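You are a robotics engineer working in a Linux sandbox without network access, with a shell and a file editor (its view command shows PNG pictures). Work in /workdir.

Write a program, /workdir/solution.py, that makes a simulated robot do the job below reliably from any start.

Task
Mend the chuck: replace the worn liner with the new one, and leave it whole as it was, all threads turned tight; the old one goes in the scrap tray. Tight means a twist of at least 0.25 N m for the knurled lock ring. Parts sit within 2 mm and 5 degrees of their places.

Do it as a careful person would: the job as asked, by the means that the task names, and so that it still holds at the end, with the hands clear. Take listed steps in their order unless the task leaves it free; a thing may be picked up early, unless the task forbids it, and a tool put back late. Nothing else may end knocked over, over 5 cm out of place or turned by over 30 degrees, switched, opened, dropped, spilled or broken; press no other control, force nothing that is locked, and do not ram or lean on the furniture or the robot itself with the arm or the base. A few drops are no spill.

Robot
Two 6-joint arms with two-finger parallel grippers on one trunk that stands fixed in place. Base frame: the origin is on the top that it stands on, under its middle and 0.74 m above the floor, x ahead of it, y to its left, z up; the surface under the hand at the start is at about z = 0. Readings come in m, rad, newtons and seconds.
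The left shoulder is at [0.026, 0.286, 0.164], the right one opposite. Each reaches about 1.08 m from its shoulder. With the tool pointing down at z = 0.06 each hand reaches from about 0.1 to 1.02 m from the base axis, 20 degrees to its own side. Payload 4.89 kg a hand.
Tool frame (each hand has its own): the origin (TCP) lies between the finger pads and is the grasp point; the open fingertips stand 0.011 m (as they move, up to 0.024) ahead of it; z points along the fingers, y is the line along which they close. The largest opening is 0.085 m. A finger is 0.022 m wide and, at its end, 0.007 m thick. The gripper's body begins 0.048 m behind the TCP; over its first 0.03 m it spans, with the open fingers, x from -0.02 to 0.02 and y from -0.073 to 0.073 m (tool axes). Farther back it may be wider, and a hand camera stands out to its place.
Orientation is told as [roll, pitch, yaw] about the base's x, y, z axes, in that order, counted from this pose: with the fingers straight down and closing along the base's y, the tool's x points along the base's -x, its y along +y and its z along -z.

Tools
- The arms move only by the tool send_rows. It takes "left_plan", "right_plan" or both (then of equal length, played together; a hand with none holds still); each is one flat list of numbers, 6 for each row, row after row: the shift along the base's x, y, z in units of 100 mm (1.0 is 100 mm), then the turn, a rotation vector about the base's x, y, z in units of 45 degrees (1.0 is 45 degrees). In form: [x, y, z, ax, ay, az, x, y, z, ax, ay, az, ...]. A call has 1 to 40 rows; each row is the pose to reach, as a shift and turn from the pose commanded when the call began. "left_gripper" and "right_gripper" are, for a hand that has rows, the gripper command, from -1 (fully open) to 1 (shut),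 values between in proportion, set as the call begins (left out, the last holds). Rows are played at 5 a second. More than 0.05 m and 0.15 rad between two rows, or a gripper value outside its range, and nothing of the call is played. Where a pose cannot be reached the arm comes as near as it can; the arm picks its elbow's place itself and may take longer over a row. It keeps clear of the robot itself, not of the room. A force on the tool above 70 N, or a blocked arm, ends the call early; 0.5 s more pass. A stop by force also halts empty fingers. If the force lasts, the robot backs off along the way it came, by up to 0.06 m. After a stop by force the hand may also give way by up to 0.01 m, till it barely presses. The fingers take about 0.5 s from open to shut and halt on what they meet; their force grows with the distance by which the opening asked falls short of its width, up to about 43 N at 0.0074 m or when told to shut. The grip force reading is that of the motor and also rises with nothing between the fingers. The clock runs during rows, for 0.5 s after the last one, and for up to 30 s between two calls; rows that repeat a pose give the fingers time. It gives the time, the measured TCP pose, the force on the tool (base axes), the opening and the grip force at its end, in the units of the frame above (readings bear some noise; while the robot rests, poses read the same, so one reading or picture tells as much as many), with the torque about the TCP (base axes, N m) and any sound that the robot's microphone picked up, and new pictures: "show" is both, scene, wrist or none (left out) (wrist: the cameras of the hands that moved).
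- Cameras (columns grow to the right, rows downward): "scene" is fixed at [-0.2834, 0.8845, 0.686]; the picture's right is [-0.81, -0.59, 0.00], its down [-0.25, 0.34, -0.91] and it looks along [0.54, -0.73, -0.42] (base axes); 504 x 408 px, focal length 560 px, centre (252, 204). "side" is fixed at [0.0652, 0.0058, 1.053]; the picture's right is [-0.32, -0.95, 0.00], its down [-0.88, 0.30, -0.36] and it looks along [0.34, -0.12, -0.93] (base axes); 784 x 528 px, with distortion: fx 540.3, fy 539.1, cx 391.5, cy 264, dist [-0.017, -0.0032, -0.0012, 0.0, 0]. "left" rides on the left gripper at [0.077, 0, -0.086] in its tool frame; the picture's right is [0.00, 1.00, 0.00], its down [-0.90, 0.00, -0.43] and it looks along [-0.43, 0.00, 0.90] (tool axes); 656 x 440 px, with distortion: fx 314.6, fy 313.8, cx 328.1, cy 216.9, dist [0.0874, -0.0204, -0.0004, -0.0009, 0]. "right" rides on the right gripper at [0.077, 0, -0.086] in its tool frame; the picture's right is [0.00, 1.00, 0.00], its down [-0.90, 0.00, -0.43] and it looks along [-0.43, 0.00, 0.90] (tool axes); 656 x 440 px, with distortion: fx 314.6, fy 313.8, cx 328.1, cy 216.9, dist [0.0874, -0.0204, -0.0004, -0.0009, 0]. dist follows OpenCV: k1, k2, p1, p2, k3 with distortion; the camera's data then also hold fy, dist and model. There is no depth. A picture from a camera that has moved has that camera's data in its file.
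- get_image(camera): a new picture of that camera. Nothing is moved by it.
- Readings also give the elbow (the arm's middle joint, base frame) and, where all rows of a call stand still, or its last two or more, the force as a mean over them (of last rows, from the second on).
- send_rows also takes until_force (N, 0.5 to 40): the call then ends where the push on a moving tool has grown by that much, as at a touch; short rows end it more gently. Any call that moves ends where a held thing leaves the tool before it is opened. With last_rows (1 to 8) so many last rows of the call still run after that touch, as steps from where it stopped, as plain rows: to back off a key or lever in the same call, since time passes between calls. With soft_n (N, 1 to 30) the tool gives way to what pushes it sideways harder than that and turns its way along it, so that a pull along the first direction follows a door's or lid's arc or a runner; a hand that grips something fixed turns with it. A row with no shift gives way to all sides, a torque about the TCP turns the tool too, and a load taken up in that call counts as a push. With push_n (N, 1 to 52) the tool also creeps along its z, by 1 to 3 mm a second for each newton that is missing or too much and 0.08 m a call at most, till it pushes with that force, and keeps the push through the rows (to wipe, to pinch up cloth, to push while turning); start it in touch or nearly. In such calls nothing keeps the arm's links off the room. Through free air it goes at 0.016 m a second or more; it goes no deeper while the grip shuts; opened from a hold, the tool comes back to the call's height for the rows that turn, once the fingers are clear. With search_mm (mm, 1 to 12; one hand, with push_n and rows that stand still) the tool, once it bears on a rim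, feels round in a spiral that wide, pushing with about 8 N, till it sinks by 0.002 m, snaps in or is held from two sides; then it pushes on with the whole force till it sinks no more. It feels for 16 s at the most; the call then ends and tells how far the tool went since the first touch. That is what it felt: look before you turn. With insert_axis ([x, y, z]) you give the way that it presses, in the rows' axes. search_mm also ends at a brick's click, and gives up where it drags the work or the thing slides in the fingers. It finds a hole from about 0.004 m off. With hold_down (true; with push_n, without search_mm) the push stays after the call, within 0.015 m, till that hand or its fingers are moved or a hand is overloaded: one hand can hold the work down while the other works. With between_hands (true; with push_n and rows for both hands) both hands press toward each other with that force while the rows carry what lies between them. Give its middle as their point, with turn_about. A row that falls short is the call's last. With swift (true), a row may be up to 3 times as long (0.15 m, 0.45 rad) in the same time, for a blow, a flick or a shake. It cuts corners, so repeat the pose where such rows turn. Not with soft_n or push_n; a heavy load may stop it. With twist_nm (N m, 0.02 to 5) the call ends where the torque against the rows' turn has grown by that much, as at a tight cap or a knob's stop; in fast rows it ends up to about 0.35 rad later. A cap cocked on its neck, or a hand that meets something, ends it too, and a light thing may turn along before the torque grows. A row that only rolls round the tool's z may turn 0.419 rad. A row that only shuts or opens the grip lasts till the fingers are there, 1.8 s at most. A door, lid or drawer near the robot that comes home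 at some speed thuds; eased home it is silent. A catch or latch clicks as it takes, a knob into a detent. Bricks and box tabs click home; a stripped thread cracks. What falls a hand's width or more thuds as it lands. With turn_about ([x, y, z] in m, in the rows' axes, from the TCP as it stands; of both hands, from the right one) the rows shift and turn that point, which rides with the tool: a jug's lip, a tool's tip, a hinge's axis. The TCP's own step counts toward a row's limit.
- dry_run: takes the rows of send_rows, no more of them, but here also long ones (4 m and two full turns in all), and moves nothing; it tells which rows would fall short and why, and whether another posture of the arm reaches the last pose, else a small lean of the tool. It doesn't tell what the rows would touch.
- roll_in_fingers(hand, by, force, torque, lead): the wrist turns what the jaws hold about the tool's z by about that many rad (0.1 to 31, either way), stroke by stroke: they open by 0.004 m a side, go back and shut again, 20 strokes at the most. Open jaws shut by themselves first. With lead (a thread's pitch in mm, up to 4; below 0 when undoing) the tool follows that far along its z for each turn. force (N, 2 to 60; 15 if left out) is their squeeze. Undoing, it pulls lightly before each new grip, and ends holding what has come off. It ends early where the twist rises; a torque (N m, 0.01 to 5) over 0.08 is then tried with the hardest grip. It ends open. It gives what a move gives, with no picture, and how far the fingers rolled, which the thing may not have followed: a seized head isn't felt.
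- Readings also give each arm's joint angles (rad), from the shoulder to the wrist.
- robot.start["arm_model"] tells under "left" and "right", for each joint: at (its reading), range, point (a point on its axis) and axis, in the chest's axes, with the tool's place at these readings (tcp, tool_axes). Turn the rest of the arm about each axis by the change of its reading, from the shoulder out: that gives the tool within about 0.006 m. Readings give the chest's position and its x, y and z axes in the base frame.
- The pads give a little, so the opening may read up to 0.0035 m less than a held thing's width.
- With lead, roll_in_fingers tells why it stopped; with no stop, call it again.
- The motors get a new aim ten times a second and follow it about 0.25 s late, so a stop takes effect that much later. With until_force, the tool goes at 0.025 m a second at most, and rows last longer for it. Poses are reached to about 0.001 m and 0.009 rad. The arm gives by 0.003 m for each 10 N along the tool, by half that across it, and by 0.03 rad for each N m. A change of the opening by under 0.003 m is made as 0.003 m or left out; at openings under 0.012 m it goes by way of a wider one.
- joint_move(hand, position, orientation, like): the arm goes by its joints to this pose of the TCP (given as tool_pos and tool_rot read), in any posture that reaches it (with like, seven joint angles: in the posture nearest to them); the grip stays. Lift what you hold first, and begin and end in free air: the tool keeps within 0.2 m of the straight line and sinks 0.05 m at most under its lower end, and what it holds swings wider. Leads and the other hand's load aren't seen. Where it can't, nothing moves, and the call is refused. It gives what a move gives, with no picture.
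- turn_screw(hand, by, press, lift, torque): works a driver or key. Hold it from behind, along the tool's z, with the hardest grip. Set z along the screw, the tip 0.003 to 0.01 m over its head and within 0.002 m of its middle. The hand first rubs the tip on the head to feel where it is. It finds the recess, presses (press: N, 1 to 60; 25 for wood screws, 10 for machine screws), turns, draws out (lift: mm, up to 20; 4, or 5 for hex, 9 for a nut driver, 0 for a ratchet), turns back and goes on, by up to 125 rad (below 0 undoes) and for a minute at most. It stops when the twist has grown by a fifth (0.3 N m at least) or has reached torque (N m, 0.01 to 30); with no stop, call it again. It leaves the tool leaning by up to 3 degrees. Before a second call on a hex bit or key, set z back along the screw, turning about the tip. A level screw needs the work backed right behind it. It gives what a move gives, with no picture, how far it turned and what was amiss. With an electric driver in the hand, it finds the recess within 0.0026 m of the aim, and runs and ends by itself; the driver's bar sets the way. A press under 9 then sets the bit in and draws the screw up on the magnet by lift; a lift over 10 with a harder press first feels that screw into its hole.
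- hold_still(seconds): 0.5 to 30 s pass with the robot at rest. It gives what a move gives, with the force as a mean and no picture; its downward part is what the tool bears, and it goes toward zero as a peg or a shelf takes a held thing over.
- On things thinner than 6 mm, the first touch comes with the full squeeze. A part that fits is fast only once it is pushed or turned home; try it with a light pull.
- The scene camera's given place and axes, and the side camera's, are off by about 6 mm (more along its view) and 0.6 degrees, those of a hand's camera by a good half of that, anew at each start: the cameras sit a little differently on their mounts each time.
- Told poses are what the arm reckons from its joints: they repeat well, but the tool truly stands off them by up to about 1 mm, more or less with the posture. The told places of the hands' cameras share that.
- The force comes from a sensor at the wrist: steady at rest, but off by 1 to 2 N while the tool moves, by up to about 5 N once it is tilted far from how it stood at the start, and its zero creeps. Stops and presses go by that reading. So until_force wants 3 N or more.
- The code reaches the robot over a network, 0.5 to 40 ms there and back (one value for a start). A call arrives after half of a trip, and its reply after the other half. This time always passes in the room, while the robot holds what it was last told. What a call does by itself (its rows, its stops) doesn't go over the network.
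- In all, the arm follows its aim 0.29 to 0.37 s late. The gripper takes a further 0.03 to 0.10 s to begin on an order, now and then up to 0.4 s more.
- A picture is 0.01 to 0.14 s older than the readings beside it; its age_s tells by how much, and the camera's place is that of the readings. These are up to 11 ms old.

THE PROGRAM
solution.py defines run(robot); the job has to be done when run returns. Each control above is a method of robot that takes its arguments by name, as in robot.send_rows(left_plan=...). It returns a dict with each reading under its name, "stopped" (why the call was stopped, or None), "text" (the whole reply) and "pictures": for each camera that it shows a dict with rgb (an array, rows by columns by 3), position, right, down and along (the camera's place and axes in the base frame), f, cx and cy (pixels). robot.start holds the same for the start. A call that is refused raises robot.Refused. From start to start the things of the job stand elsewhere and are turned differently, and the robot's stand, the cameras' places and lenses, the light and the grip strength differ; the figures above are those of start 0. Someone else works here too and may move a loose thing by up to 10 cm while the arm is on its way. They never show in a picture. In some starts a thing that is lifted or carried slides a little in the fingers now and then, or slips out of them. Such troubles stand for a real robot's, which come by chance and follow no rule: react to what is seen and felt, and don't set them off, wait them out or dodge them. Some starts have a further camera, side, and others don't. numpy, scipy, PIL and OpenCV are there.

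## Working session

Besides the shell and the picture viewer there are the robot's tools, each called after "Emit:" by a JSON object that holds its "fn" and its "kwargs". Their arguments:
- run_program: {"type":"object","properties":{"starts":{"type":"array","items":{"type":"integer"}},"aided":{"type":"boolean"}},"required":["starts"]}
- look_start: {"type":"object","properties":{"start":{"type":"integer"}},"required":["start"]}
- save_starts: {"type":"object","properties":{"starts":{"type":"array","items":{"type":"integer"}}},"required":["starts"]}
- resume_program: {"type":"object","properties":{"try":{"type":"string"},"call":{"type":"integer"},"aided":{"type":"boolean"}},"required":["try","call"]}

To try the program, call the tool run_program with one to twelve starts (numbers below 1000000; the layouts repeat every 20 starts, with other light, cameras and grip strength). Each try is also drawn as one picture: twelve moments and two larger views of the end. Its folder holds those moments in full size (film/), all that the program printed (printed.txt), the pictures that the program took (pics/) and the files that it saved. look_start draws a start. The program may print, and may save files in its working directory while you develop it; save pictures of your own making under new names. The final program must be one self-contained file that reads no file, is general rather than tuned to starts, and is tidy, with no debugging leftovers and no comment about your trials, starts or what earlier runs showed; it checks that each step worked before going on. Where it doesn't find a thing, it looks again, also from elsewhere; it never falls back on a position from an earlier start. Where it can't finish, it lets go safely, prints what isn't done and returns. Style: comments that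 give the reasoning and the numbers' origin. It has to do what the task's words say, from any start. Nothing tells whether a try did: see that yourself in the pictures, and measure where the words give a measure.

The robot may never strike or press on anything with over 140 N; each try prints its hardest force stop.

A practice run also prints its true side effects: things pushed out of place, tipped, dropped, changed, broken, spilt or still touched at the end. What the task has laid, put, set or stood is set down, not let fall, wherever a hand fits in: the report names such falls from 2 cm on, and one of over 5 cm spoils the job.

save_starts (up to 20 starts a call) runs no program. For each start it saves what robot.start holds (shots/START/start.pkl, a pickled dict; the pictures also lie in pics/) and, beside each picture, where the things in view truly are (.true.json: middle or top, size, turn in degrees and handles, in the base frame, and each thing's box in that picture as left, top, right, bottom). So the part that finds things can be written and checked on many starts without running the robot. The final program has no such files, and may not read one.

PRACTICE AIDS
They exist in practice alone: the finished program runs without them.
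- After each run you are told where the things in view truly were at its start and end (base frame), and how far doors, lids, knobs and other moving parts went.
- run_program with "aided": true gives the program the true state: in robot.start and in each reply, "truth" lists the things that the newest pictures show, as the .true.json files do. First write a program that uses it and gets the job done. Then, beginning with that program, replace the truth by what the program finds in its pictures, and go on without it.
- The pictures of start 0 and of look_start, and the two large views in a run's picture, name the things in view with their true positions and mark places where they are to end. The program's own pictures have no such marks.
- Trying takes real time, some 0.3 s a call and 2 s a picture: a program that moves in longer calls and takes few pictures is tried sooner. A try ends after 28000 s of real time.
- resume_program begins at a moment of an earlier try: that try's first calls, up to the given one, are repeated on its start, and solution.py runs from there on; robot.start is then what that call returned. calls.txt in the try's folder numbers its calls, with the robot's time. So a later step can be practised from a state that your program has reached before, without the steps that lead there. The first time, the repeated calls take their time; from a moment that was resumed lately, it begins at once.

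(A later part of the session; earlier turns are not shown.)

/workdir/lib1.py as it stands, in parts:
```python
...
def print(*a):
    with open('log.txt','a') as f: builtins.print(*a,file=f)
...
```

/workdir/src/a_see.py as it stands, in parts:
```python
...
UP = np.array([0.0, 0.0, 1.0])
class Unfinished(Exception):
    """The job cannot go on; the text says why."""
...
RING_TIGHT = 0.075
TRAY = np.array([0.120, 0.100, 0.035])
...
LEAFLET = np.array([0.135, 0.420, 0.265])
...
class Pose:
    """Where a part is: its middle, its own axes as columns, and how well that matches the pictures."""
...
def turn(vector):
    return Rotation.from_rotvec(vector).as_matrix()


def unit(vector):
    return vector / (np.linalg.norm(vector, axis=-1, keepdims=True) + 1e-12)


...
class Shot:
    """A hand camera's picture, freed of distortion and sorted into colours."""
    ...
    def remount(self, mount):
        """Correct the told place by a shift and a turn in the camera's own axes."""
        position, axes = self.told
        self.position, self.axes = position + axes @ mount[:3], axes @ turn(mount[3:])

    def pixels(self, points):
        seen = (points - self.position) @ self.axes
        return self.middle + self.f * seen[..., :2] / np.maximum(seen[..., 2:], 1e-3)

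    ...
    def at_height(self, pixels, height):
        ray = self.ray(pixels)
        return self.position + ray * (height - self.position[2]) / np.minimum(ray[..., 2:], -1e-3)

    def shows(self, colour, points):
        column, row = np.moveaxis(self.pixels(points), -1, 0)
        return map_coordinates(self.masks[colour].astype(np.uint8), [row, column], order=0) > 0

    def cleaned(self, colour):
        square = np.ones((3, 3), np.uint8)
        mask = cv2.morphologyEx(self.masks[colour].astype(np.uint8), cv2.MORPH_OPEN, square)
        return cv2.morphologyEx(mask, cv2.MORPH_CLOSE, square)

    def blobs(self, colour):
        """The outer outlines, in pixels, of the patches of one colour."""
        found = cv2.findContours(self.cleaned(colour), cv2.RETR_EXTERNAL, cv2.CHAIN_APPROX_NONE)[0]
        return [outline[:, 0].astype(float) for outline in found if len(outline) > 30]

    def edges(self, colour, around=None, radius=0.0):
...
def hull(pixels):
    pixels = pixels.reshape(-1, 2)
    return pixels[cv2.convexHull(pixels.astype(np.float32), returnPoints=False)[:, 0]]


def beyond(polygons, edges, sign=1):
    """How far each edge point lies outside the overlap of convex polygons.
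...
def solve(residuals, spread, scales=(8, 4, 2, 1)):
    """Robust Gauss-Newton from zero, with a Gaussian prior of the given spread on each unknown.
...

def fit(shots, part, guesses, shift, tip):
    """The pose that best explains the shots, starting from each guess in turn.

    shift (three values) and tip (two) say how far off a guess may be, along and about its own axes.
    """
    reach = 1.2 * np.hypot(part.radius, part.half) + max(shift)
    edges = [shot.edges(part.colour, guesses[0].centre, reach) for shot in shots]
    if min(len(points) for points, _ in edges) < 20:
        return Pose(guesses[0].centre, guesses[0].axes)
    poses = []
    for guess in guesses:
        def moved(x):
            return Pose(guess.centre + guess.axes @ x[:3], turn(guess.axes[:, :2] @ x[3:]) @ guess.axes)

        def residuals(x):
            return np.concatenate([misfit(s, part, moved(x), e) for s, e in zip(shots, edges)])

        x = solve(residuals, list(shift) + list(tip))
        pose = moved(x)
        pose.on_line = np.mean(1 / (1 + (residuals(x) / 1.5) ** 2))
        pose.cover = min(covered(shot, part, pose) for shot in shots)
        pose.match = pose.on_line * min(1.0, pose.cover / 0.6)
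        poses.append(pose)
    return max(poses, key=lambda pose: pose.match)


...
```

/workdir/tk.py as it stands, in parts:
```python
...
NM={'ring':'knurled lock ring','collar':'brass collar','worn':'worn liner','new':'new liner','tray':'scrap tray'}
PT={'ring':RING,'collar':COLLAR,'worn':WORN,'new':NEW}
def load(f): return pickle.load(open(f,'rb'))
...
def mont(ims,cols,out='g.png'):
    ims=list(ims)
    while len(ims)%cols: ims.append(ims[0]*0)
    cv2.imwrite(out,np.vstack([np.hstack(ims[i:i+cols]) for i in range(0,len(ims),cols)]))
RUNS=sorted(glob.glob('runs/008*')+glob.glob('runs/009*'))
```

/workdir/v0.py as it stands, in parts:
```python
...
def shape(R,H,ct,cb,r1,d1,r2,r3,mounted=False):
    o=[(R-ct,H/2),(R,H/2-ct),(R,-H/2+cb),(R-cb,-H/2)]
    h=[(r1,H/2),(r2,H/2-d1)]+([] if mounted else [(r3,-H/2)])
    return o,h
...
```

```bash
cd /workdir && export OMP_NUM_THREADS=1 && python - <<'E'
from tk import *
for part in ('new','worn','collar'):
  out=[]
  for run in RUNS:
    for f in sorted(glob.glob(f'{run}/p*_held_{part}_*.pkl')):
        d=load(f); h=d['hand']; st=d['state']; out.append((st[h+'_gripper_width'],st[h+'_grasp_force'],f[9:]))
  out.sort(); print(part,out[:9],out[-2:])
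E
grep -h "grip" runs/009_start15/log.txt | cut -c1-250
```

```text
new [(0.0324, 0.0, 'start15/p44_held_new_lift.pkl'), (0.0324, 0.1, 'start15/p45_held_new_over.pkl'), (0.0333, 0.1, 'start11/p44_held_new_lift.pkl'), (0.0333, 0.1, 'start11/p45_held_new_over.pkl'), (0.0341, 5.9, 'start10/p46_held_new_near.pkl'), (0.0341, 6.0, 'start10/p47_held_new_in.pkl'), (0.0341, 6.2, 'start10/p45_held_new_over.pkl'), (0.0341, 6.4, 'start10/p44_held_new_lift.pkl'), (0.0343, 5.5, 'start9/p46_held_new_near.pkl')] [(0.0357, 5.1, 'start3/p47_held_new_in.pkl'), (0.0357, 5.2, 'start3/p45_held_new_over.pkl')]
worn [(0.0333, 9.0, 'start10/p37_held_worn_over.pkl'), (0.0333, 9.3, 'start10/p35_held_worn_lift.pkl'), (0.0346, 6.3, 'start15/p35_held_worn_lift.pkl'), (0.0346, 6.3, 'start15/p37_held_worn_over.pkl'), (0.0347, 5.9, 'start14/p37_held_worn_over.pkl'), (0.0347, 6.1, 'start14/p35_held_worn_lift.pkl'), (0.0348, 5.2, 'start0/p37_held_worn_over.pkl'), (0.0348, 5.4, 'start8/p37_held_worn_over.pkl'), (0.0348, 5.6, 'start11/p37_held_worn_over.pkl')] [(0.0357, 4.9, 'start2/p35_held_worn_lift.pkl'), (0.0357, 4.9, 'start2/p37_held_worn_over.pkl')]
collar [(0.0424, 0.0, 'start16/p29_held_collar_over.pkl'), (0.0424, 0.1, 'start16/p28_held_collar_lift.pkl'), (0.0483, 14.8, 'start3/p54_held_collar_over.pkl'), (0.0483, 14.9, 'start3/p56_held_collar_in.pkl'), (0.0483, 15.5, 'start3/p55_held_collar_near.pkl'), (0.0485, 18.8, 'start8/p54_held_collar_over.pkl'), (0.0485, 19.0, 'start8/p55_held_collar_near.pkl'), (0.0485, 19.1, 'start8/p53_held_collar_lift.pkl'), (0.0485, 19.2, 'start8/p56_held_collar_in.pkl')] [(0.049, 26.2, 'start15/p29_held_collar_over.pkl'), (0.049, 26.5, 'start15/p28_held_collar_lift.pkl')]
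grip 71.4 l [0.36, 0.0504, 0.0821] [0.004, -0.002, 0.005] F [0.1, 0.1, -0.4] T [0.0, 0.02, 0.0] w 0.0684 0.0  
grip 184.1 l [0.3603, 0.1995, 0.0226] [0.0, -0.001, -0.002] F [0.6, 0.0, -1.0] T [0.0, 0.09, 0.0] w 0.0749 0.1  
grip 194.3 l [0.3605, 0.0497, 0.0944] [-0.003, 0.0, -0.002] F [0.7, -0.4, -0.1] T [0.09, 0.09, -0.02] w 0.049 26.2  
grip 203.4 l [0.21, 0.0496, 0.0229] [-0.002, -0.007, -0.002] F [-0.1, 0.1, -0.3] T [0.0, -0.02, 0.0] w 0.0752 0.1  
grip 213.1 l [0.3606, 0.0495, 0.0974] [-0.002, -0.007, -0.004] F [0.6, -1.1, 2.1] T [-0.06, 0.07, -0.02] w 0.0349 7.0  
grip 223.3 l [0.2704, -0.0946, 0.0431] [0.002, -0.005, -0.415] F [0.4, -0.2, -0.4] T [0.04, 0.04, -0.02] w 0.05 0.1  
grip 235.4 l [0.2295, 0.1914, 0.0345] [-0.004, -0.004, -0.005] F [-0.1, -0.6, 1.8] T [0.13, 0.04, 0.0] w 0.0346 6.9  
```

```bash
cd /workdir && export OMP_NUM_THREADS=1 && python - <<'E'
s=open('src/a_see.py').read()
s=s.replace('''    def blobs(self, colour):
        """The outer outlines, in pixels, of the patches of one colour."""
        found = cv2.findContours(self.cleaned(colour), cv2.RETR_EXTERNAL, cv2.CHAIN_APPROX_NONE)[0]
        return [outline[:, 0].astype(float) for outline in found if len(outline) > 30]
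''','''    def blobs(self, colour, without=()):
        """The convex outlines of the patches of one colour, leaving out bodies given as points."""
        mask = self.cleaned(colour)
        for body in without:
            ahead = body[(body - self.position) @ self.axes[:, 2] > 0.02]
            if len(ahead) > 2:
                cv2.fillConvexPoly(mask, np.round(hull(self.pixels(ahead))).astype(np.int32), 0)
        found = cv2.findContours(mask, cv2.RETR_EXTERNAL, cv2.CHAIN_APPROX_NONE)[0]
        return [hull(outline.astype(float)) for outline in found if len(outline) > 30]
''')
s=s.replace('''def fit(shots, part, guesses, shift, tip):
    """The pose that best explains the shots, starting from each guess in turn.

    shift (three values) and tip (two) say how far off a guess may be, along and about its own axes.
    """
    reach = 1.2 * np.hypot(part.radius, part.half) + max(shift)
    edges = [shot.edges(part.colour, guesses[0].centre, reach) for shot in shots]
''','''def fit(shots, part, guesses, shift, tip, rim=None):
    """The pose that best explains the shots, starting from each guess in turn.

    shift (three values) and tip (two) say how far off a guess may be, along and about its own axes.
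    Where the part vanishes behind the given rim, its colour ends at an edge that is not its own.
    """
    reach = 1.2 * np.hypot(part.radius, part.half) + max(shift)
    edges = []
    for shot in shots:
        found = shot.edges(part.colour, guesses[0].centre, reach)
        own = slice(None) if rim is None else abs(beyond([shot.pixels(rim)], found)) > 3
        edges.append((found[0][own], found[1][own]))
''')
open('src/a_see.py','w').write(s)
E
cat > src/b_room.py <<'E'


def spot(shot, part, height, without=()):
    """Places at the given height where a patch has the part's colour and about its size."""
    places = []
    for outline in shot.blobs(part.colour, without):
        middle, size, _ = cv2.minAreaRect(shot.at_height(outline, height)[:, :2].astype(np.float32))
        if min(size) > 0.8 * part.half + 0.4 * part.radius and max(size) < 3.6 * part.radius:
            places.append(np.array([*middle, height]))
    return places


def meeting_point(lines):
    """The point nearest to several lines, each a point and a unit direction."""
    across = [np.eye(3) - np.outer(way, way) for _, way in lines]
    return np.linalg.lstsq(sum(across), sum(a @ point for a, (point, _) in zip(across, lines)), rcond=None)[0]


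def tray_corners(tray):
    """The outline of the tray's top and foot; its corners are rounded and its walls draw in downward."""
    quarter = np.array([[-0.012, 0.0], [-0.0035, -0.0035], [0.0, -0.012]]) + TRAY[:2] / 2
    outline = np.vstack([quarter * [x, y] for x in (1, -1) for y in (1, -1)])
    levels = [np.column_stack([outline * scale, np.full(len(outline), z)]) for scale, z in ((1, TRAY[2]), (0.93, 0))]
    return tray.centre + np.vstack(levels) @ tray.axes.T


def fit_tray(shot, last, without):
    """The scrap tray's pose by its silhouette. Its match is the share of that outline that was seen."""
    guesses = [] if last is None else [last]
    for outline in shot.blobs("yellow", without):
        middle, size, degrees = cv2.minAreaRect(shot.at_height(outline, TRAY[2])[:, :2].astype(np.float32))
        if 0.7 * TRAY[1] < max(size) < 1.6 * TRAY[0]:
            guesses += [Pose(np.array([*middle, 0]), turn(UP * np.radians(degrees + d))) for d in (0, 90)]
    poses = []
    for guess in guesses:
        edges = shot.edges("yellow", guess.centre, 0.11)

        def moved(x):
            return Pose(guess.centre + [x[0], x[1], 0], turn(UP * x[2]) @ guess.axes)

        def residuals(x):
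            return beyond([hull(shot.pixels(tray_corners(moved(x))))], edges)

        x = solve(residuals, (0.02, 0.02, 0.2), (16, 8, 4, 2))
        pose = moved(x)
        length = cv2.arcLength(hull(shot.pixels(tray_corners(pose))).astype(np.float32), True)
        pose.match = 2 * np.sum(abs(residuals(x)) < 3) / length   # edge points lie two pixels apart
        poses.append(pose)
    return max(poses, key=lambda pose: pose.match, default=None)


def fit_leaflet(shots):
    """Points on the leaflet's stand, found by its foot: the longest white edge on the mat that faces the robot."""
    feet, facing = [], []
    for shot in shots:
        points, normals = shot.edges("white")
        foot, before = shot.at_height(points, 0), shot.at_height(points + 8 * normals, 0)
        keep = shot.shows("mat", before) & (abs(foot[:, 0] - 0.42) < 0.3) & (abs(foot[:, 1]) < 0.5)
        feet.append(foot[keep])
        facing.append(unit(before - foot)[keep])
    feet, facing = np.vstack(feet), np.vstack(facing)
    votes, line = 40, None
    for heading in np.arange(-0.8, 0.8, 0.01):
        axes = turn(UP * heading)
        near = feet[facing @ axes[:, 0] < -0.9] @ axes
        for distance in np.arange(0.0, 0.9, 0.004):
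            on = near[abs(near[:, 0] - distance) < 0.005]
            if len(on) > votes:
                votes, line = len(on), (axes, on)
    if line is None:
        return np.zeros((0, 3))
    axes, on = line
    # If less than its width was seen, the rest may lie on either side.
    right, left = np.percentile(on[:, 1], [1, 99])
    right, left = min(right, left - LEAFLET[1]) - 0.01, max(left, right + LEAFLET[1]) + 0.01
    back, along = (a.ravel() for a in np.meshgrid(np.arange(0, 0.2, 0.01), np.arange(right, left + 0.005, 0.01)))
    height = np.minimum(back / LEAFLET[0], 1) * LEAFLET[2]
    return np.column_stack([on[:, 0].mean() - 0.003 + back, along, height]) @ axes.T
E
cat > f6.py <<'E'
from tk import *
import time
exec(open('src/b_room.py').read())
np.set_printoptions(precision=1,suppress=True,linewidth=200)
ims=[]
for run in RUNS[int(sys.argv[1])::2]:
  for h in ('right','left'):
    ds=[load(f) for f in sorted(glob.glob(f'{run}/p*_survey_{h}.pkl'))]; S=[Shot(d['pic'],np.zeros(6)) for d in ds]
    tr={t['name']:t for d in ds for t in d['truth']}
    t0=time.time(); L=fit_leaflet(S); t1=time.time()-t0
    t=tr['leaflet']; a=np.radians(t['yaw']+90); A=turn(UP*a); q=(L-np.array(t['centre'])*[1,1,0])@A; fr=q[L[:,2]==0]
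    out=f"{run[9:]} {h[0]} leaf front {np.array([fr[:,0].min(),fr[:,0].max()])*1e3} ends {np.array([fr[:,1].min(),fr[:,1].max()])*1e3}"
    for n,z in (('ring',RING_TIGHT),('new',0.012)):
        c=np.array(tr[NM[n]]['centre']) if NM[n] in tr else np.zeros(3)
        ps=[fit([s],PT[n],[Pose(p,np.eye(3))],(.01,.01,.002),(.01,.01)) for s in S for p in spot(s,PT[n],z,[L])]
        out+=f" | {n} "+' '.join('%.0f(%.2f)'%(np.linalg.norm(p.centre-c)*1e3,p.match) for p in ps)
    t=tr['scrap tray']; out+=' | tray '
    for s in S:
        p=fit_tray(s,None,[L])
        if p: out+='%.0f,%.0f(%.2f) '%(np.linalg.norm(p.centre[:2]-t['top'][:2])*1e3,(np.degrees(np.arctan2(p.axes[1,0],p.axes[0,0]))-t['yaw']+90)%180-90,p.match)
    print(out)
    im=S[1].rgb[:,:,::-1].copy()
    for u in S[1].pixels(L): cv2.circle(im,tuple(np.round(u).astype(int)),1,(0,0,255),-1)
    if p: cv2.polylines(im,[np.round(hull(S[1].pixels(tray_corners(p)))).astype(np.int32)],True,(255,0,0))
    if h=='left': ims.append(im)
mont(ims[:6],3,f'g{sys.argv[1]}.png')
E
python f6.py 0 > o1.txt & python f6.py 1 > o2.txt; wait; cat o1.txt o2.txt
```

```text
Traceback (most recent call last):
  File "/workdir/f6.py", line 20, in <module>
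    if p: out+='%.0f,%.0f(%.2f) '%(np.linalg.norm(p.centre[:2]-t['top'][:2])*1e3,(np.degrees(np.arctan2(p.axes[1,0],p.axes[0,0]))-t['yaw']+90)%180-90,p.match)
                                                               ~^^^^^^^
KeyError: 'top'
Traceback (most recent call last):
  File "/workdir/f6.py", line 20, in <module>
    if p: out+='%.0f,%.0f(%.2f) '%(np.linalg.norm(p.centre[:2]-t['top'][:2])*1e3,(np.degrees(np.arctan2(p.axes[1,0],p.axes[0,0]))-t['yaw']+90)%180-90,p.match)
                                                               ~^^^^^^^
KeyError: 'top'
```

```bash
cd /workdir && export OMP_NUM_THREADS=1 && sed -i "s/t\['top'\]/(t.get('top') or t['centre'])/" f6.py; python f6.py 0 > o1.txt & python f6.py 1 > o2.txt; wait; cat o1.txt o2.txt
```

```text
start11 r leaf front [-103.   -98.6] ends [-229.5  220.5] | ring 8(0.94) 4(0.93) 6(0.93) | new 7(0.91) 9(0.81) | tray 7,-0(0.97) 19,-20(0.24) 4,-0(0.97) 
start11 l leaf front [-101.9  -97.6] ends [-222.   217.9] | ring 3(0.77) 4(0.89) 4(0.91) | new 3(0.95) 5(0.93) 4(0.83) | tray 3,0(0.99) 17,-19(0.28) 4,-0(1.00) 
start2 r leaf front [-100.   -94.7] ends [-226.5  223.5] | ring 7(0.85) 3(0.91) 4(0.87) | new 9(0.89) 5(0.92) 6(0.92) | tray 5,0(0.91) 3,1(0.90) 6,1(0.67) 
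start2 l leaf front [-104.7 -101. ] ends [-227.1  232.8] | ring 6(0.83) 69(0.16) 2(0.92) | new 3(0.99) 1(0.89) 4(0.97) | tray 66,53(0.42) 6,-0(0.88) 8,-1(0.90) 
start9 r leaf front [-101.6  -98.2] ends [-223.3  226.7] | ring 2(0.92) 1(0.92) | new 1(0.83) 1(0.90) 1(0.81) | tray 2,-0(0.77) 4,-0(0.99) 3,-0(0.83) 
start9 l leaf front [-100.4  -97.1] ends [-226.2  223.8] | ring 2(0.80) 1(0.94) 1(0.93) | new 0(0.97) 2(0.86) 2(0.84) | tray 5,-0(0.97) 3,-0(0.99) 5,-1(0.35) 
start10 r leaf front [-94.8 -91.8] ends [-223.  217.] | ring 4(0.90) 5(0.82) | new 3(0.87) 5(0.95) 5(0.91) | tray 4,1(0.98) 5,0(0.98) 5,0(0.97) 
start10 l leaf front [-102.7 -101.4] ends [-226.8  213.2] | ring 5(0.81) 3(0.93) 5(0.94) | new 4(0.98) 2(0.94) 3(0.98) | tray 5,0(0.96) 2,-0(0.97) 6,1(0.71) 
start14 r leaf front [-110.3 -101.2] ends [-240.9  209. ] | ring 10(0.92) 7(0.93) | new 11(0.89) 7(0.94) 9(0.93) | tray 10,0(0.97) 6,0(0.99) 8,0(0.98) 
start14 l leaf front [-97.6 -97.5] ends [-221.7  228.3] | ring 5(0.88) 4(0.93) 3(0.92) | new 5(0.99) 5(0.83) 3(0.86) | tray 9,-0(0.98) 7,-0(0.97) 8,0(0.78) 
start16 r leaf front [-103.   -91.7] ends [-259.9  230. ] | ring 2(0.91) 2(0.90) | new 1(0.86) 2(0.84) | tray 2,0(0.82) 3,1(0.87) 3,1(0.84) 
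start16 l leaf front [-103.3  -97.4] ends [-229.7  220.3] | ring 3(0.88) 4(0.91) 2(0.92) | new 4(0.87) 3(0.89) | tray 4,1(0.85) 3,1(0.87) 17,-90(0.30) 
start18 r leaf front [-98.4 -96.4] ends [-211.9  228.1] | ring 8(0.88) 6(0.87) 11(0.24) | new 5(0.83) 4(0.96) 3(0.94) | tray 6,-0(1.00) 5,1(0.99) 4,0(1.00) 
start18 l leaf front [-101.1  -99.1] ends [-219.9  220.1] | ring 4(0.79) 5(0.90) 3(0.91) | new 5(0.97) 5(0.98) | tray 5,-0(0.99) 6,0(0.97) 4,0(1.00) 
start32 r leaf front [-94.7 -93.7] ends [-226.  224.] | ring 3(0.88) 2(0.85) | new 1(0.86) 4(0.85) | tray 4,-0(1.01) 4,-0(1.01) 5,0(0.96) 
start32 l leaf front [-103.4 -102.4] ends [-232.8  217.2] | ring 4(0.88) 6(0.95) 7(0.93) | new 6(0.84) 8(0.78) | tray 5,0(1.00) 2,0(0.99) 6,1(0.64) 
start8 r leaf front [-95.3 -94.1] ends [-212.4  267.6] | ring 0(0.92) 3(0.92) | new 1(0.88) 2(0.92) 1(0.86) | tray 0,-0(0.95) 5,1(0.96) 3,0(0.86) 
start8 l leaf front [-98.9 -90.4] ends [-220.5  269.5] | ring 2(0.80) 1(0.90) 1(0.90) | new 3(0.98) 2(0.89) 1(0.90) | tray 4,1(0.73) 1,1(0.97) 2,1(0.26) 
start19 r leaf front [-100.2  -93.5] ends [-221.3  228.7] | ring 2(0.90) 4(0.95) 3(0.87) | new 2(0.87) | tray 3,-0(0.99) 6,1(0.86) 3,-0(0.99) 
start19 l leaf front [-107.3 -105.2] ends [-215.3  224.7] | ring 74(0.13) 9(0.81) 11(0.86) 8(0.83) | new 12(0.92) | tray 81,1(0.48) 8,-0(0.73) 8,-0(0.97) 
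start7 r leaf front [-108.3  -99.3] ends [-228.5  221.4] | ring 8(0.92) 6(0.89) 7(0.54) | new 9(0.83) 8(0.86) | tray 7,0(0.94) 3,0(0.66) 5,0(0.94) 
start7 l leaf front [-101.8  -97.3] ends [-221.7  228.3] | ring 5(0.91) 3(0.92) 4(0.90) | new 3(0.98) 3(0.93) | tray 6,0(0.92) 5,-0(0.76) 6,0(0.94) 
start0 r leaf front [-98.5 -94. ] ends [-224.6  225.4] | ring 3(0.91) 2(0.68) | new 1(0.83) 3(0.84) | tray 2,-0(0.97) 4,1(0.94) 1,-0(0.78) 
start0 l leaf front [-99.5 -95. ] ends [-224.4  225.5] | ring 2(0.93) 3(0.94) 1(0.85) | new 2(0.92) 4(0.86) 2(0.84) | tray 112,64(0.25) 5,0(0.96) 3,0(0.97) 
start13 r leaf front [-95.6 -92.1] ends [-219.  221.] | ring 3(0.93) 3(0.87) | new 4(0.70) 4(0.83) | tray 4,-0(0.98) 6,-0(0.96) 3,0(0.98) 
start13 l leaf front [-105.8  -95.8] ends [-234.2  215.7] | ring 4(0.78) 5(0.92) 3(0.89) | new 6(0.95) 6(0.92) | tray 4,1(0.96) 3,-1(0.92) 4,0(0.99) 
start15 r leaf front [-105.9  -98.2] ends [-225.7  224.2] | ring 3(0.63) 3(0.94) | new 2(0.92) 2(0.88) 2(0.84) | tray 2,0(0.91) 7,0(0.93) 5,0(0.92) 
start15 l leaf front [-97.1 -91.4] ends [-220.7  229.3] | ring 4(0.89) 4(0.90) 4(0.95) | new 4(0.94) 5(0.89) 5(0.84) | tray 5,0(0.94) 5,0(0.94) 5,1(0.75) 
start17 r leaf front [-104.  -100.5] ends [-228.8  221.2] | ring 7(0.90) 4(0.91) 7(0.73) | new 9(0.87) 6(0.94) 7(0.88) | tray 4,0(0.96) 1,1(0.95) 2,1(0.96) 
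start17 l leaf front [-105.6 -104.5] ends [-225.9  224.1] | ring 7(0.81) 60(0.18) 4(0.95) 7(0.89) | new 6(0.98) 4(0.91) 7(0.85) | tray 61,-3(0.30) 7,0(0.96) 10,0(0.97) 
start3 r leaf front [-101.2  -94.5] ends [-222.7  227.3] | ring 1(0.73) 2(0.88) | new 1(0.73) 2(0.81) 2(0.77) | tray 2,-1(0.91) 1,-0(0.92) 1,-0(0.93) 
start3 l leaf front [-103.7  -97. ] ends [-222.1  227.9] | ring 6(0.84) 5(0.80) 3(0.91) | new 6(0.91) 5(0.82) 3(0.88) | tray 8,0(0.87) 7,-1(0.94) 3,2(0.52) 
start6 r leaf front [-96.6 -95.5] ends [-219.7  220.3] | ring 2(0.85) 1(0.89) | new 1(0.86) 3(0.86) | tray 1,0(1.00) 3,-1(1.00) 1,-0(0.89) 
start6 l leaf front [-97.9 -96.8] ends [-229.2  220.8] | ring 3(0.87) 5(0.92) 2(0.89) | new 4(0.87) 6(0.81) | tray 4,0(0.99) 8,-0(0.98) 3,0(0.98) 
```

View /workdir/g0.png

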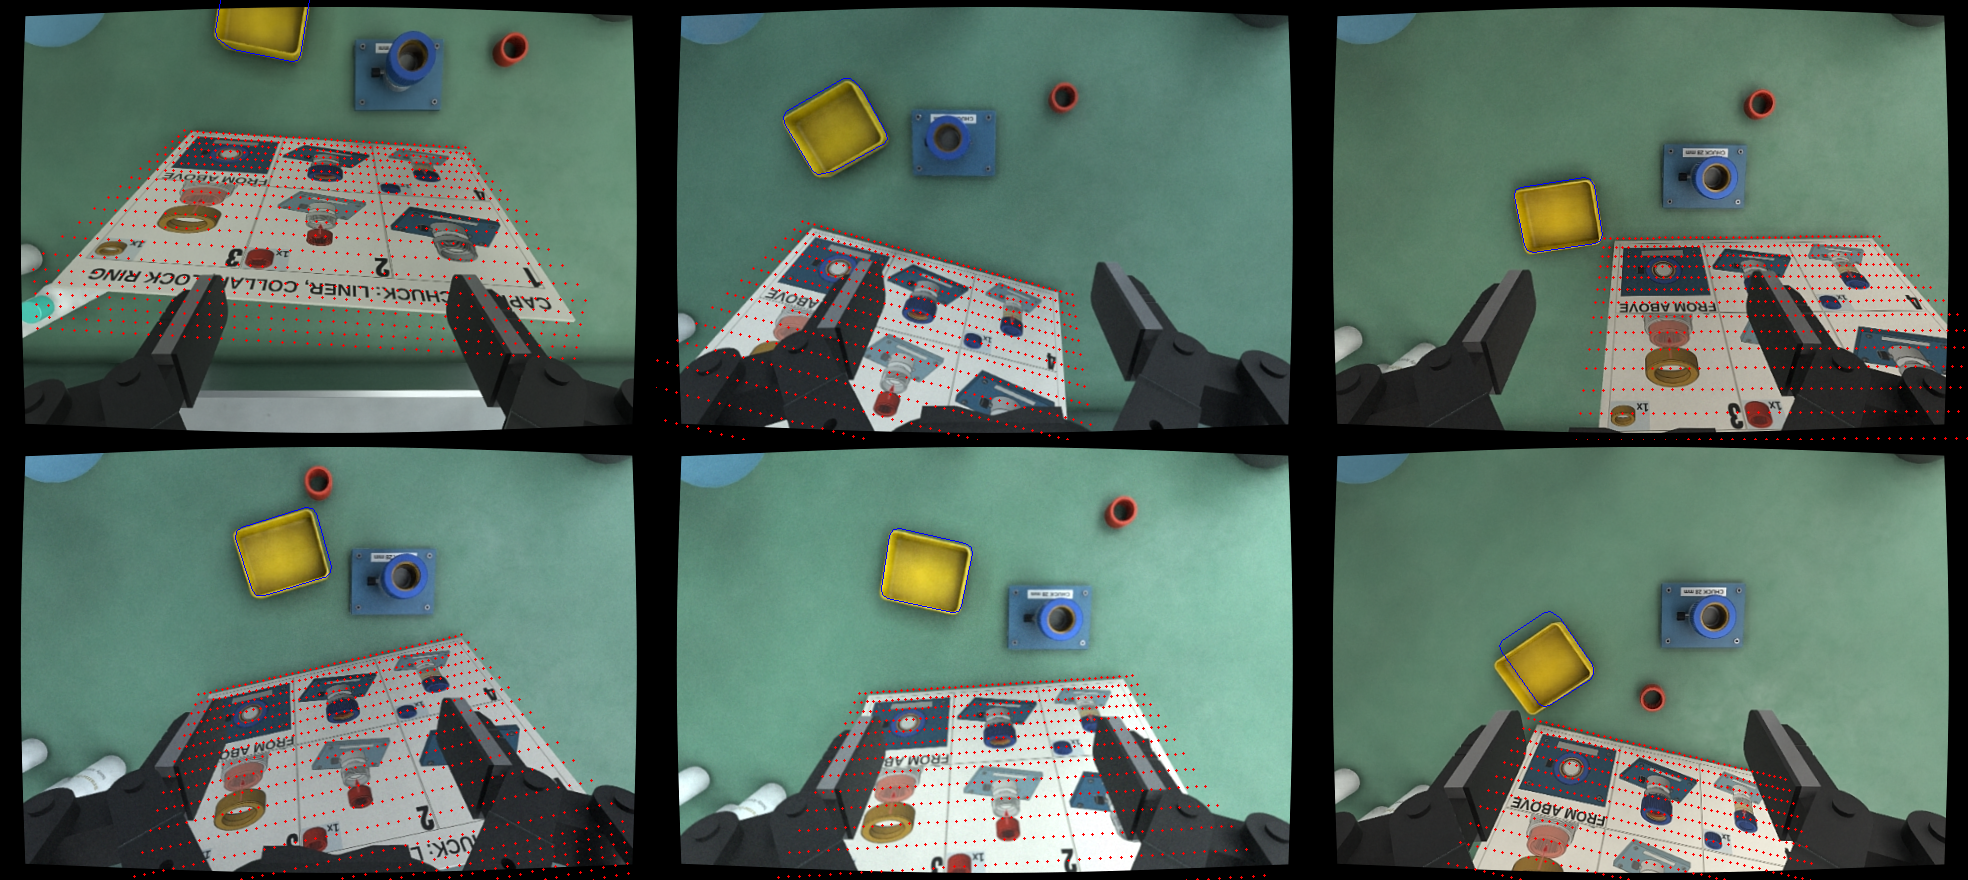

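```bash
cd /workdir && cat > src/c_plan.py <<'E'


# ---------------------------------------------------------------- room to move

CELL = 0.005
BENCH = np.stack(np.meshgrid(np.arange(-0.1, 0.75, CELL), np.arange(-0.55, 0.55, CELL), [0.0]), -1)[:, :, 0]
BODY_TOP = 0.071     # the chuck's body, on which the parts are stacked
BODY_BORE = 0.021


def disc(centre, radius, top):
    return np.array([[centre[0], centre[1], top]] + [
        [centre[0] + r * x, centre[1] + r * y, top] for r in (radius / 2, radius) for x, y, _ in CIRCLE[::2]])


class Room:
    """What stands where. Obstacles are upright columns, each given by its top point."""

    def __init__(self):
        self.bare = np.zeros(BENCH.shape[:2], bool)
        self.leaflet = np.zeros((0, 3))
        self.chuck = None
        self.tray = None
        self.parts = {}

    def on_chuck(self, point):
        return self.chuck is not None and np.linalg.norm((point - self.chuck)[:2]) < 0.03

    def seat(self, part):
        return self.chuck + UP * part.seat

    def rim(self, part):
        """The mouth of the chuck's bore, into which a liner sinks out of sight."""
        return self.chuck + CIRCLE * BODY_BORE + UP * BODY_TOP if part.soft else None

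    def lookalikes(self, part=None):
        """The leaflet has pictures of all parts, and the tray has the collar's colour."""
        return [self.leaflet] + ([tray_corners(self.tray)] if part is COLLAR and self.tray else [])

    def columns(self, handled=None, at_chuck=False):
        """All obstacles but the part being handled, and but the chuck if the work is done on it."""
        found = [self.leaflet]
        if self.chuck is not None and not at_chuck:
            plate = BENCH[~self.bare & (np.linalg.norm(BENCH - self.chuck, axis=-1) < 0.078)]
            found += [plate + UP * 0.012, disc(self.chuck, 0.047, 0.045), disc(self.chuck, 0.027, BODY_TOP)]
        if self.tray is not None:
            corners = np.array([[1, 1, 0], [-1, 1, 0], [-1, -1, 0], [1, -1, 0], [1, 1, 0]]) * (TRAY / 2 - 0.002)
            walls = np.vstack([np.linspace(a, b, 24) for a, b in zip(corners, corners[1:])])
            found.append(self.tray.centre + walls @ self.tray.axes.T + UP * TRAY[2])
        for part, pose in self.parts.items():
            if part is not handled and not (at_chuck and self.on_chuck(pose.centre)):
                found.append(disc(pose.centre, part.radius, pose.centre[2] + standing(part, pose.tilt)))
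        return np.vstack(found)

    def free_spots(self, handled):
        """Places on the bench to lay a part aside: with room all round, and then near the chuck."""
        free = self.bare.copy()
        cells = np.round((self.columns(handled)[:, 1::-1] - BENCH[0, 0, 1::-1]) / CELL).astype(int)
        free[tuple(cells[np.all((cells >= 0) & (cells < free.shape), 1)].T)] = False
        room = distance_transform_edt(np.pad(free, 1))[1:-1, 1:-1] * CELL
        worth = np.where(room > 0.05, 10 * np.minimum(room, 0.09) - np.linalg.norm(BENCH - self.chuck, axis=-1), -np.inf)
        spots = []
        while len(spots) < 6 and worth.max() > -np.inf:
            spots.append(BENCH.reshape(-1, 3)[worth.argmax()])
            worth[np.linalg.norm(BENCH - spots[-1], axis=-1) < 0.07] = -np.inf
        return spots


def standing(part, tilt):
    """How high the part's middle is over its lowest point."""
    return part.half * abs(np.cos(tilt)) + part.radius * abs(np.sin(tilt))


def lift_needed(balls, columns, margin):
    """How far balls (x, y, z, radius) must be raised to clear the columns; not above zero if they do."""
    reach = balls[:, 3:] + margin
    within = reach ** 2 - ((balls[:, None, :2] - columns[:, :2]) ** 2).sum(-1)
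    lift = np.where(within > 0, columns[:, 2] + np.sqrt(abs(within)) - balls[:, 2:3], -1)
    over_bench = np.where(balls[:, 3] > 0.02, reach[:, 0] - balls[:, 2], -1)   # only fingers may go near it
    return max(lift.max(initial=-1), over_bench.max())


# ---------------------------------------------------------------- the hands
# A tool pose is [x, y, z, roll, pitch, yaw], its yaw not wrapped, so that it tells how the wrist is wound.

SIDES = {"left": 1, "right": -1}
FULL_OPENING = 0.085


def hand_axes(pose):
    """Ahead, sideways (the closing line) and back along the fingers; the unit matrix for an upright hand."""
    return Rotation.from_euler("xyz", pose[3:]).as_matrix()


def aimed(point, distance, pitch=0.0, yaw=0.0):
    """The tool pose whose fingers point at a point from that distance."""
    pose = np.array([*point, 0.0, pitch, yaw])
    pose[:3] += distance * hand_axes(pose)[:, 2]
    return pose


def backed(pose, distance):
    return aimed(pose[:3], distance, *pose[4:])


def raised(pose, height):
    return pose + [0, 0, height, 0, 0, 0]


def fingertips(opening):
    """How far the fingertips stand ahead of the TCP; they swing forward as they close."""
    return np.interp(opening, (0.030, 0.049, 0.058, FULL_OPENING), (0.024, 0.0215, 0.020, 0.011))


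class Hands:
    """The robot's calls, for the one hand that is at work."""

    def __init__(self, robot):
        self.robot, self.reply, self.side = robot, robot.start, "left"
        self.mounts = {side: np.zeros(6) for side in SIDES}

    def read(self, name):
        return np.array(self.reply[f"{self.side}_{name}"], float)

    @property
    def pose(self):
        pose, joints = np.concatenate([self.read("tool_pos"), self.read("tool_rot")]), self.read("joint angles")
        wound = (joints[6] - joints[0]) * SIDES[self.side]
        pose[5] += 2 * np.pi * round((wound - pose[5]) / (2 * np.pi))
        return pose

    @property
    def opening(self):
        return float(self.read("gripper_width"))

    @property
    def holding(self):
        return self.read("grasp_force") > 2 and self.opening > 0.02

    def shot(self):
        return Shot(self.robot.get_image(camera=self.side)["pictures"][self.side], self.mounts[self.side])

    def plan(self, poses):
        """Rows, as send_rows takes them, that lead from the present pose through the given ones."""
        start = self.pose
        rows = [[*(pose - start)[:3] / 0.1,
                 *Rotation.from_matrix(hand_axes(pose) @ hand_axes(start).T).as_rotvec() / (np.pi / 4)]
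                for pose in poses]
        return {f"{self.side}_plan": np.ravel(rows).tolist()}

    def steps(self, path, shift, angle):
        poses = [self.pose]
        for goal in path:
            change = goal - poses[-1]
            count = int(np.ceil(max(np.linalg.norm(change[:3]) / shift, np.linalg.norm(change[3:]) / angle, 1)))
            poses += list(np.linspace(poses[-1], goal, count + 1)[1:])
        return poses[1:]

    def reaches(self, path):
        return "fall short" not in self.robot.dry_run(**self.plan(self.steps(path, 0.3, 1.0)))["text"]

    def move(self, *path, step=0.04, **limits):
        """Go through the poses in straight lines. True if the hand got to the last one."""
        poses = self.steps(path, step, 0.13) + [path[-1]]
        for first in range(0, len(poses), 40):
            self.reply = self.robot.send_rows(**self.plan(poses[first:first + 40]), **limits)
            if self.reply["stopped"]:
                return False
            if np.linalg.norm((self.pose - poses[first:first + 40][-1])[:3]) > 0.004:
                return False
        return np.linalg.norm((self.pose - path[-1])[3:]) < 0.05

    def settle(self, pose):
        """One move lands within a millimetre; repeating it gets closer."""
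        for _ in range(3):
            if not self.move(pose, step=0.02) or np.linalg.norm((self.pose - pose)[:3]) < 0.0004:
                break

    def grip(self, opening):
        self.reply = self.robot.send_rows(**self.plan([self.pose] * 3),
                                          **{f"{self.side}_gripper": 1 - 2 * opening / FULL_OPENING})

    def balls(self, pose, opening, load=None):
        """The hand, its wrist and its load at a pose, as balls (x, y, z, radius)."""
        pad, tip = opening / 2, fingertips(opening)
        finger = [(x, pad + 0.0035, 0.004 - tip, 0.004) for x in (-0.008, 0, 0.008)]
        finger += [(0, pad + 0.012, 0.036 - tip, 0.013), (0, pad + 0.016, 0.04, 0.016), (0, 0.052, 0.066, 0.021)]
        body = [(0, 0, 0.09, 0.042), (0, 0, 0.14, 0.045), (0, 0, 0.19, 0.045), (0, 0, 0.242, 0.06),
                (-0.083, 0, 0.102, 0.03)]
        balls = np.array(finger + [(x, -y, z, r) for x, y, z, r in finger] + body + ([load] if load else []))
        axes = hand_axes(pose)
        balls[:, :3] = pose[:3] + balls[:, :3] @ axes.T
        # The wrist's middle is 0.242 m behind the TCP and 0.134 m beside the plane in which the arm bends;
        # a link of 0.1 m, square to the tool, leads from it to the end of the forearm.
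        wrist = pose[:3] + 0.242 * axes[:, 2]
        out = (wrist - self.robot.start["arm_model"][self.side]["point"][0])[:2]
        heading = np.arctan2(out[1], out[0]) + SIDES[self.side] * np.arcsin(min(1, 0.134 / np.linalg.norm(out)))
        normal = turn(UP * heading)[:, 1]
        joint = wrist + 0.1 * unit(np.cross(axes[:, 2], normal))
        return np.vstack([balls, [*joint, 0.06], [*(joint + 0.127 * SIDES[self.side] * normal), 0.06]])
E
cat > src/d_job.py <<'E'


# ---------------------------------------------------------------- the job

YAWS = np.arange(-7, 8) * 0.4
LEAN_MIN, LEAN_MAX = -0.45, 1.1
LEANS = (0.0, 0.3, -0.3, 0.45, -0.45)
LOOK_DISTANCE = 0.11
HOVER = 0.03
SURVEY = (((0.30, 0.25, 0.40), 0.3), ((0.40, 0.0, 0.40), 0.3), ((0.22, 0.1, 0.38), 0.44))
FARTHER = (((0.55, 0.25, 0.40), 0.3), ((0.58, -0.05, 0.40), 0.3), ((0.30, -0.05, 0.40), 0.0),
           ((0.40, 0.45, 0.40), 0.44))
ATTEMPTS = 8
TWIST = 0.5
PITCH = 2.0


class Job:
    def __init__(self, robot):
        self.robot, self.hands, self.room = robot, Hands(robot), Room()
        self.held = None     # the part in the fingers
        self.hold = None     # its pose in the hand's axes

    # ---- getting about

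    def load(self):
        if self.held is None:
            return None
        return (*self.hold.centre, min(0.02, self.held.radius))

    def route(self, goal):
        """Up, across and down, just high enough to clear everything on the way."""
        start, end = self.hands.pose, goal.copy()
        start[2] = end[2] = max(start[2], end[2])
        columns = self.room.columns(self.held)
        margin = 0.015 if self.held is None else 0.025
        count = 2 + int(np.linalg.norm((end - start)[:2]) / 0.02 + abs(end - start)[3:].max() / 0.3)
        lift = max(lift_needed(self.hands.balls(pose, self.hands.opening, self.load()), columns, margin)
                   for pose in np.linspace(start, end, count))
        return [raised(start, max(lift, 0)), raised(end, max(lift, 0)), goal]

    def travel(self, goal):
        return self.hands.move(*self.route(goal), step=0.04 if self.held is None else 0.025)

    def go_over_chuck(self):
        return self.travel(aimed(self.room.chuck, 0.2))

    def go_home(self):
        if self.room.chuck is not None and self.hands.pose[2] < 0.3:
            self.go_over_chuck()
        self.travel(aimed((0.38, 0.5 * SIDES[self.hands.side], 0.38), 0))

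    def change_hands(self):
        self.go_home()
        self.hands.side = "left" if self.hands.side == "right" else "right"

    def choose(self, options, opening, part, back_off):
        """The cheapest of the (cost, pose) options that is clear of all things and in reach, or None."""
        clear = []
        for cost, pose in options:
            columns = self.room.columns(part, self.room.on_chuck(backed(pose, -0.02)[:3]) and pose[2] > BODY_TOP)
            balls = np.vstack([self.hands.balls(p, opening) for p in (pose, back_off(pose))])
            if lift_needed(balls, columns, 0.002) <= 0:
                clear.append((cost + 0.5 * (lift_needed(balls, columns, 0.012) > 0), pose))
        for _, pose in sorted(clear, key=lambda option: option[0])[:60]:
            if self.hands.reaches(self.route(back_off(pose)) + [pose]):
                return pose
        return None

    def go_above(self, point, part=None):
        """Bring either hand to where it sees the point well."""
        options = [(0.2 * abs(yaw) + 3 * abs(lean), aimed(point, LOOK_DISTANCE, lean, yaw))
                   for yaw in YAWS[1::2] for lean in LEANS[:3]]
        for _ in SIDES:
            if np.linalg.norm((self.hands.pose[:3] - point)[:2]) > 0.1:
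                self.go_over_chuck()
            pose = self.choose(options, FULL_OPENING, None, lambda p: p)
            if pose is not None and self.travel(pose):
                return True
            self.change_hands()
        return False

    def overviews(self, views):
        """Pictures from high above the bench, by the hand at work."""
        for (x, y, z), lean in views:
            self.travel(aimed((x, y * SIDES[self.hands.side], z), 0, lean))
            yield self.hands.shot()

    def search(self):
        """Ever more overviews, in the end also from the other hand."""
        for _ in SIDES:
            if self.hands.pose[2] < 0.3:
                self.go_over_chuck()
            yield from self.overviews(SURVEY + FARTHER)
            self.change_hands()

    # ---- finding things

    def survey(self):
        """Find the leaflet, the chuck and the free bench, and calibrate both cameras at the lock ring."""
        hands, room = self.hands, self.room
        for hands.side in SIDES:
            hands.grip(FULL_OPENING)
            hands.move(raised(hands.pose, max(0, 0.38 - hands.pose[2])))
            self.go_home()
        shots = []
        for first in (True, False):
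            own = list(self.overviews(SURVEY))
            if first and not self.sight_chuck(own):
                own += self.overviews(FARTHER)
                if not self.sight_chuck(own):
                    raise Unfinished("I cannot find the chuck")
            self.calibrate()
            for shot in own:
                shot.remount(hands.mounts[hands.side])
                room.bare |= shot.shows("mat", BENCH)
            shots += own
            if first:
                self.change_hands()
        room.leaflet = fit_leaflet(shots)
        trays = [fit_tray(shot, None, room.lookalikes()) for shot in shots]
        room.tray = max((t for t in trays if t and t.match > 0.5), key=lambda t: t.match, default=None)
        liner = self.sight(shots, NEW, NEW.half)
        if liner is not None:
            room.parts[NEW] = liner
        for part in (COLLAR, WORN):
            room.parts[part] = Pose(room.seat(part), np.eye(3))

    def sight(self, shots, part, height):
        """The best match for the part standing upright at that height, or None."""
        poses = [fit([shot], part, [Pose(place, np.eye(3))], (0.01, 0.01, 0.002), (0.01, 0.01))
                 for shot in shots for place in spot(shot, part, height, self.room.lookalikes(part))]
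        return max((pose for pose in poses if pose.match > 0.5), key=lambda pose: pose.match, default=None)

    def sight_chuck(self, shots):
        self.room.leaflet = fit_leaflet(shots)
        ring = self.sight(shots, RING, RING_TIGHT)
        if ring is not None:
            self.room.chuck = ring.centre * [1, 1, 0]
            self.room.parts[RING] = ring
        return ring is not None

    def calibrate(self):
        hands, room = self.hands, self.room
        for _ in range(3):
            shots = []
            for height, yaw in ((0.22, 0.0), (0.13, 1.2), (0.13, -2.4), (0.13, -0.6), (0.115, 0.0)):
                self.travel(aimed(room.chuck, height, 0, yaw * SIDES[hands.side]))
                shots.append(hands.shot())
            mount, ring, share = calibrate(shots, room.chuck + UP * RING_TIGHT)
            if share > 0.5:
                hands.mounts[hands.side], room.chuck = mount, ring * [1, 1, 0]
                room.parts[RING] = Pose(ring, np.eye(3))
                self.chucks[hands.side] = room.chuck
                return
        raise Unfinished("the pictures of the lock ring do not agree")

    def inspect(self, part, guess):
        """The part's pose from two pictures taken above the guess, or None if it isn't there."""
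        hands, room = self.hands, self.room
        for _ in range(4):
            if not self.go_above(guess):
                return None
            shots, rays = [], []
            above = hands.pose
            for turned in (0.0, 0.9 if above[5] < 0.1 else -0.9):
                pass
        return None
E
```

```text
(no output)
```

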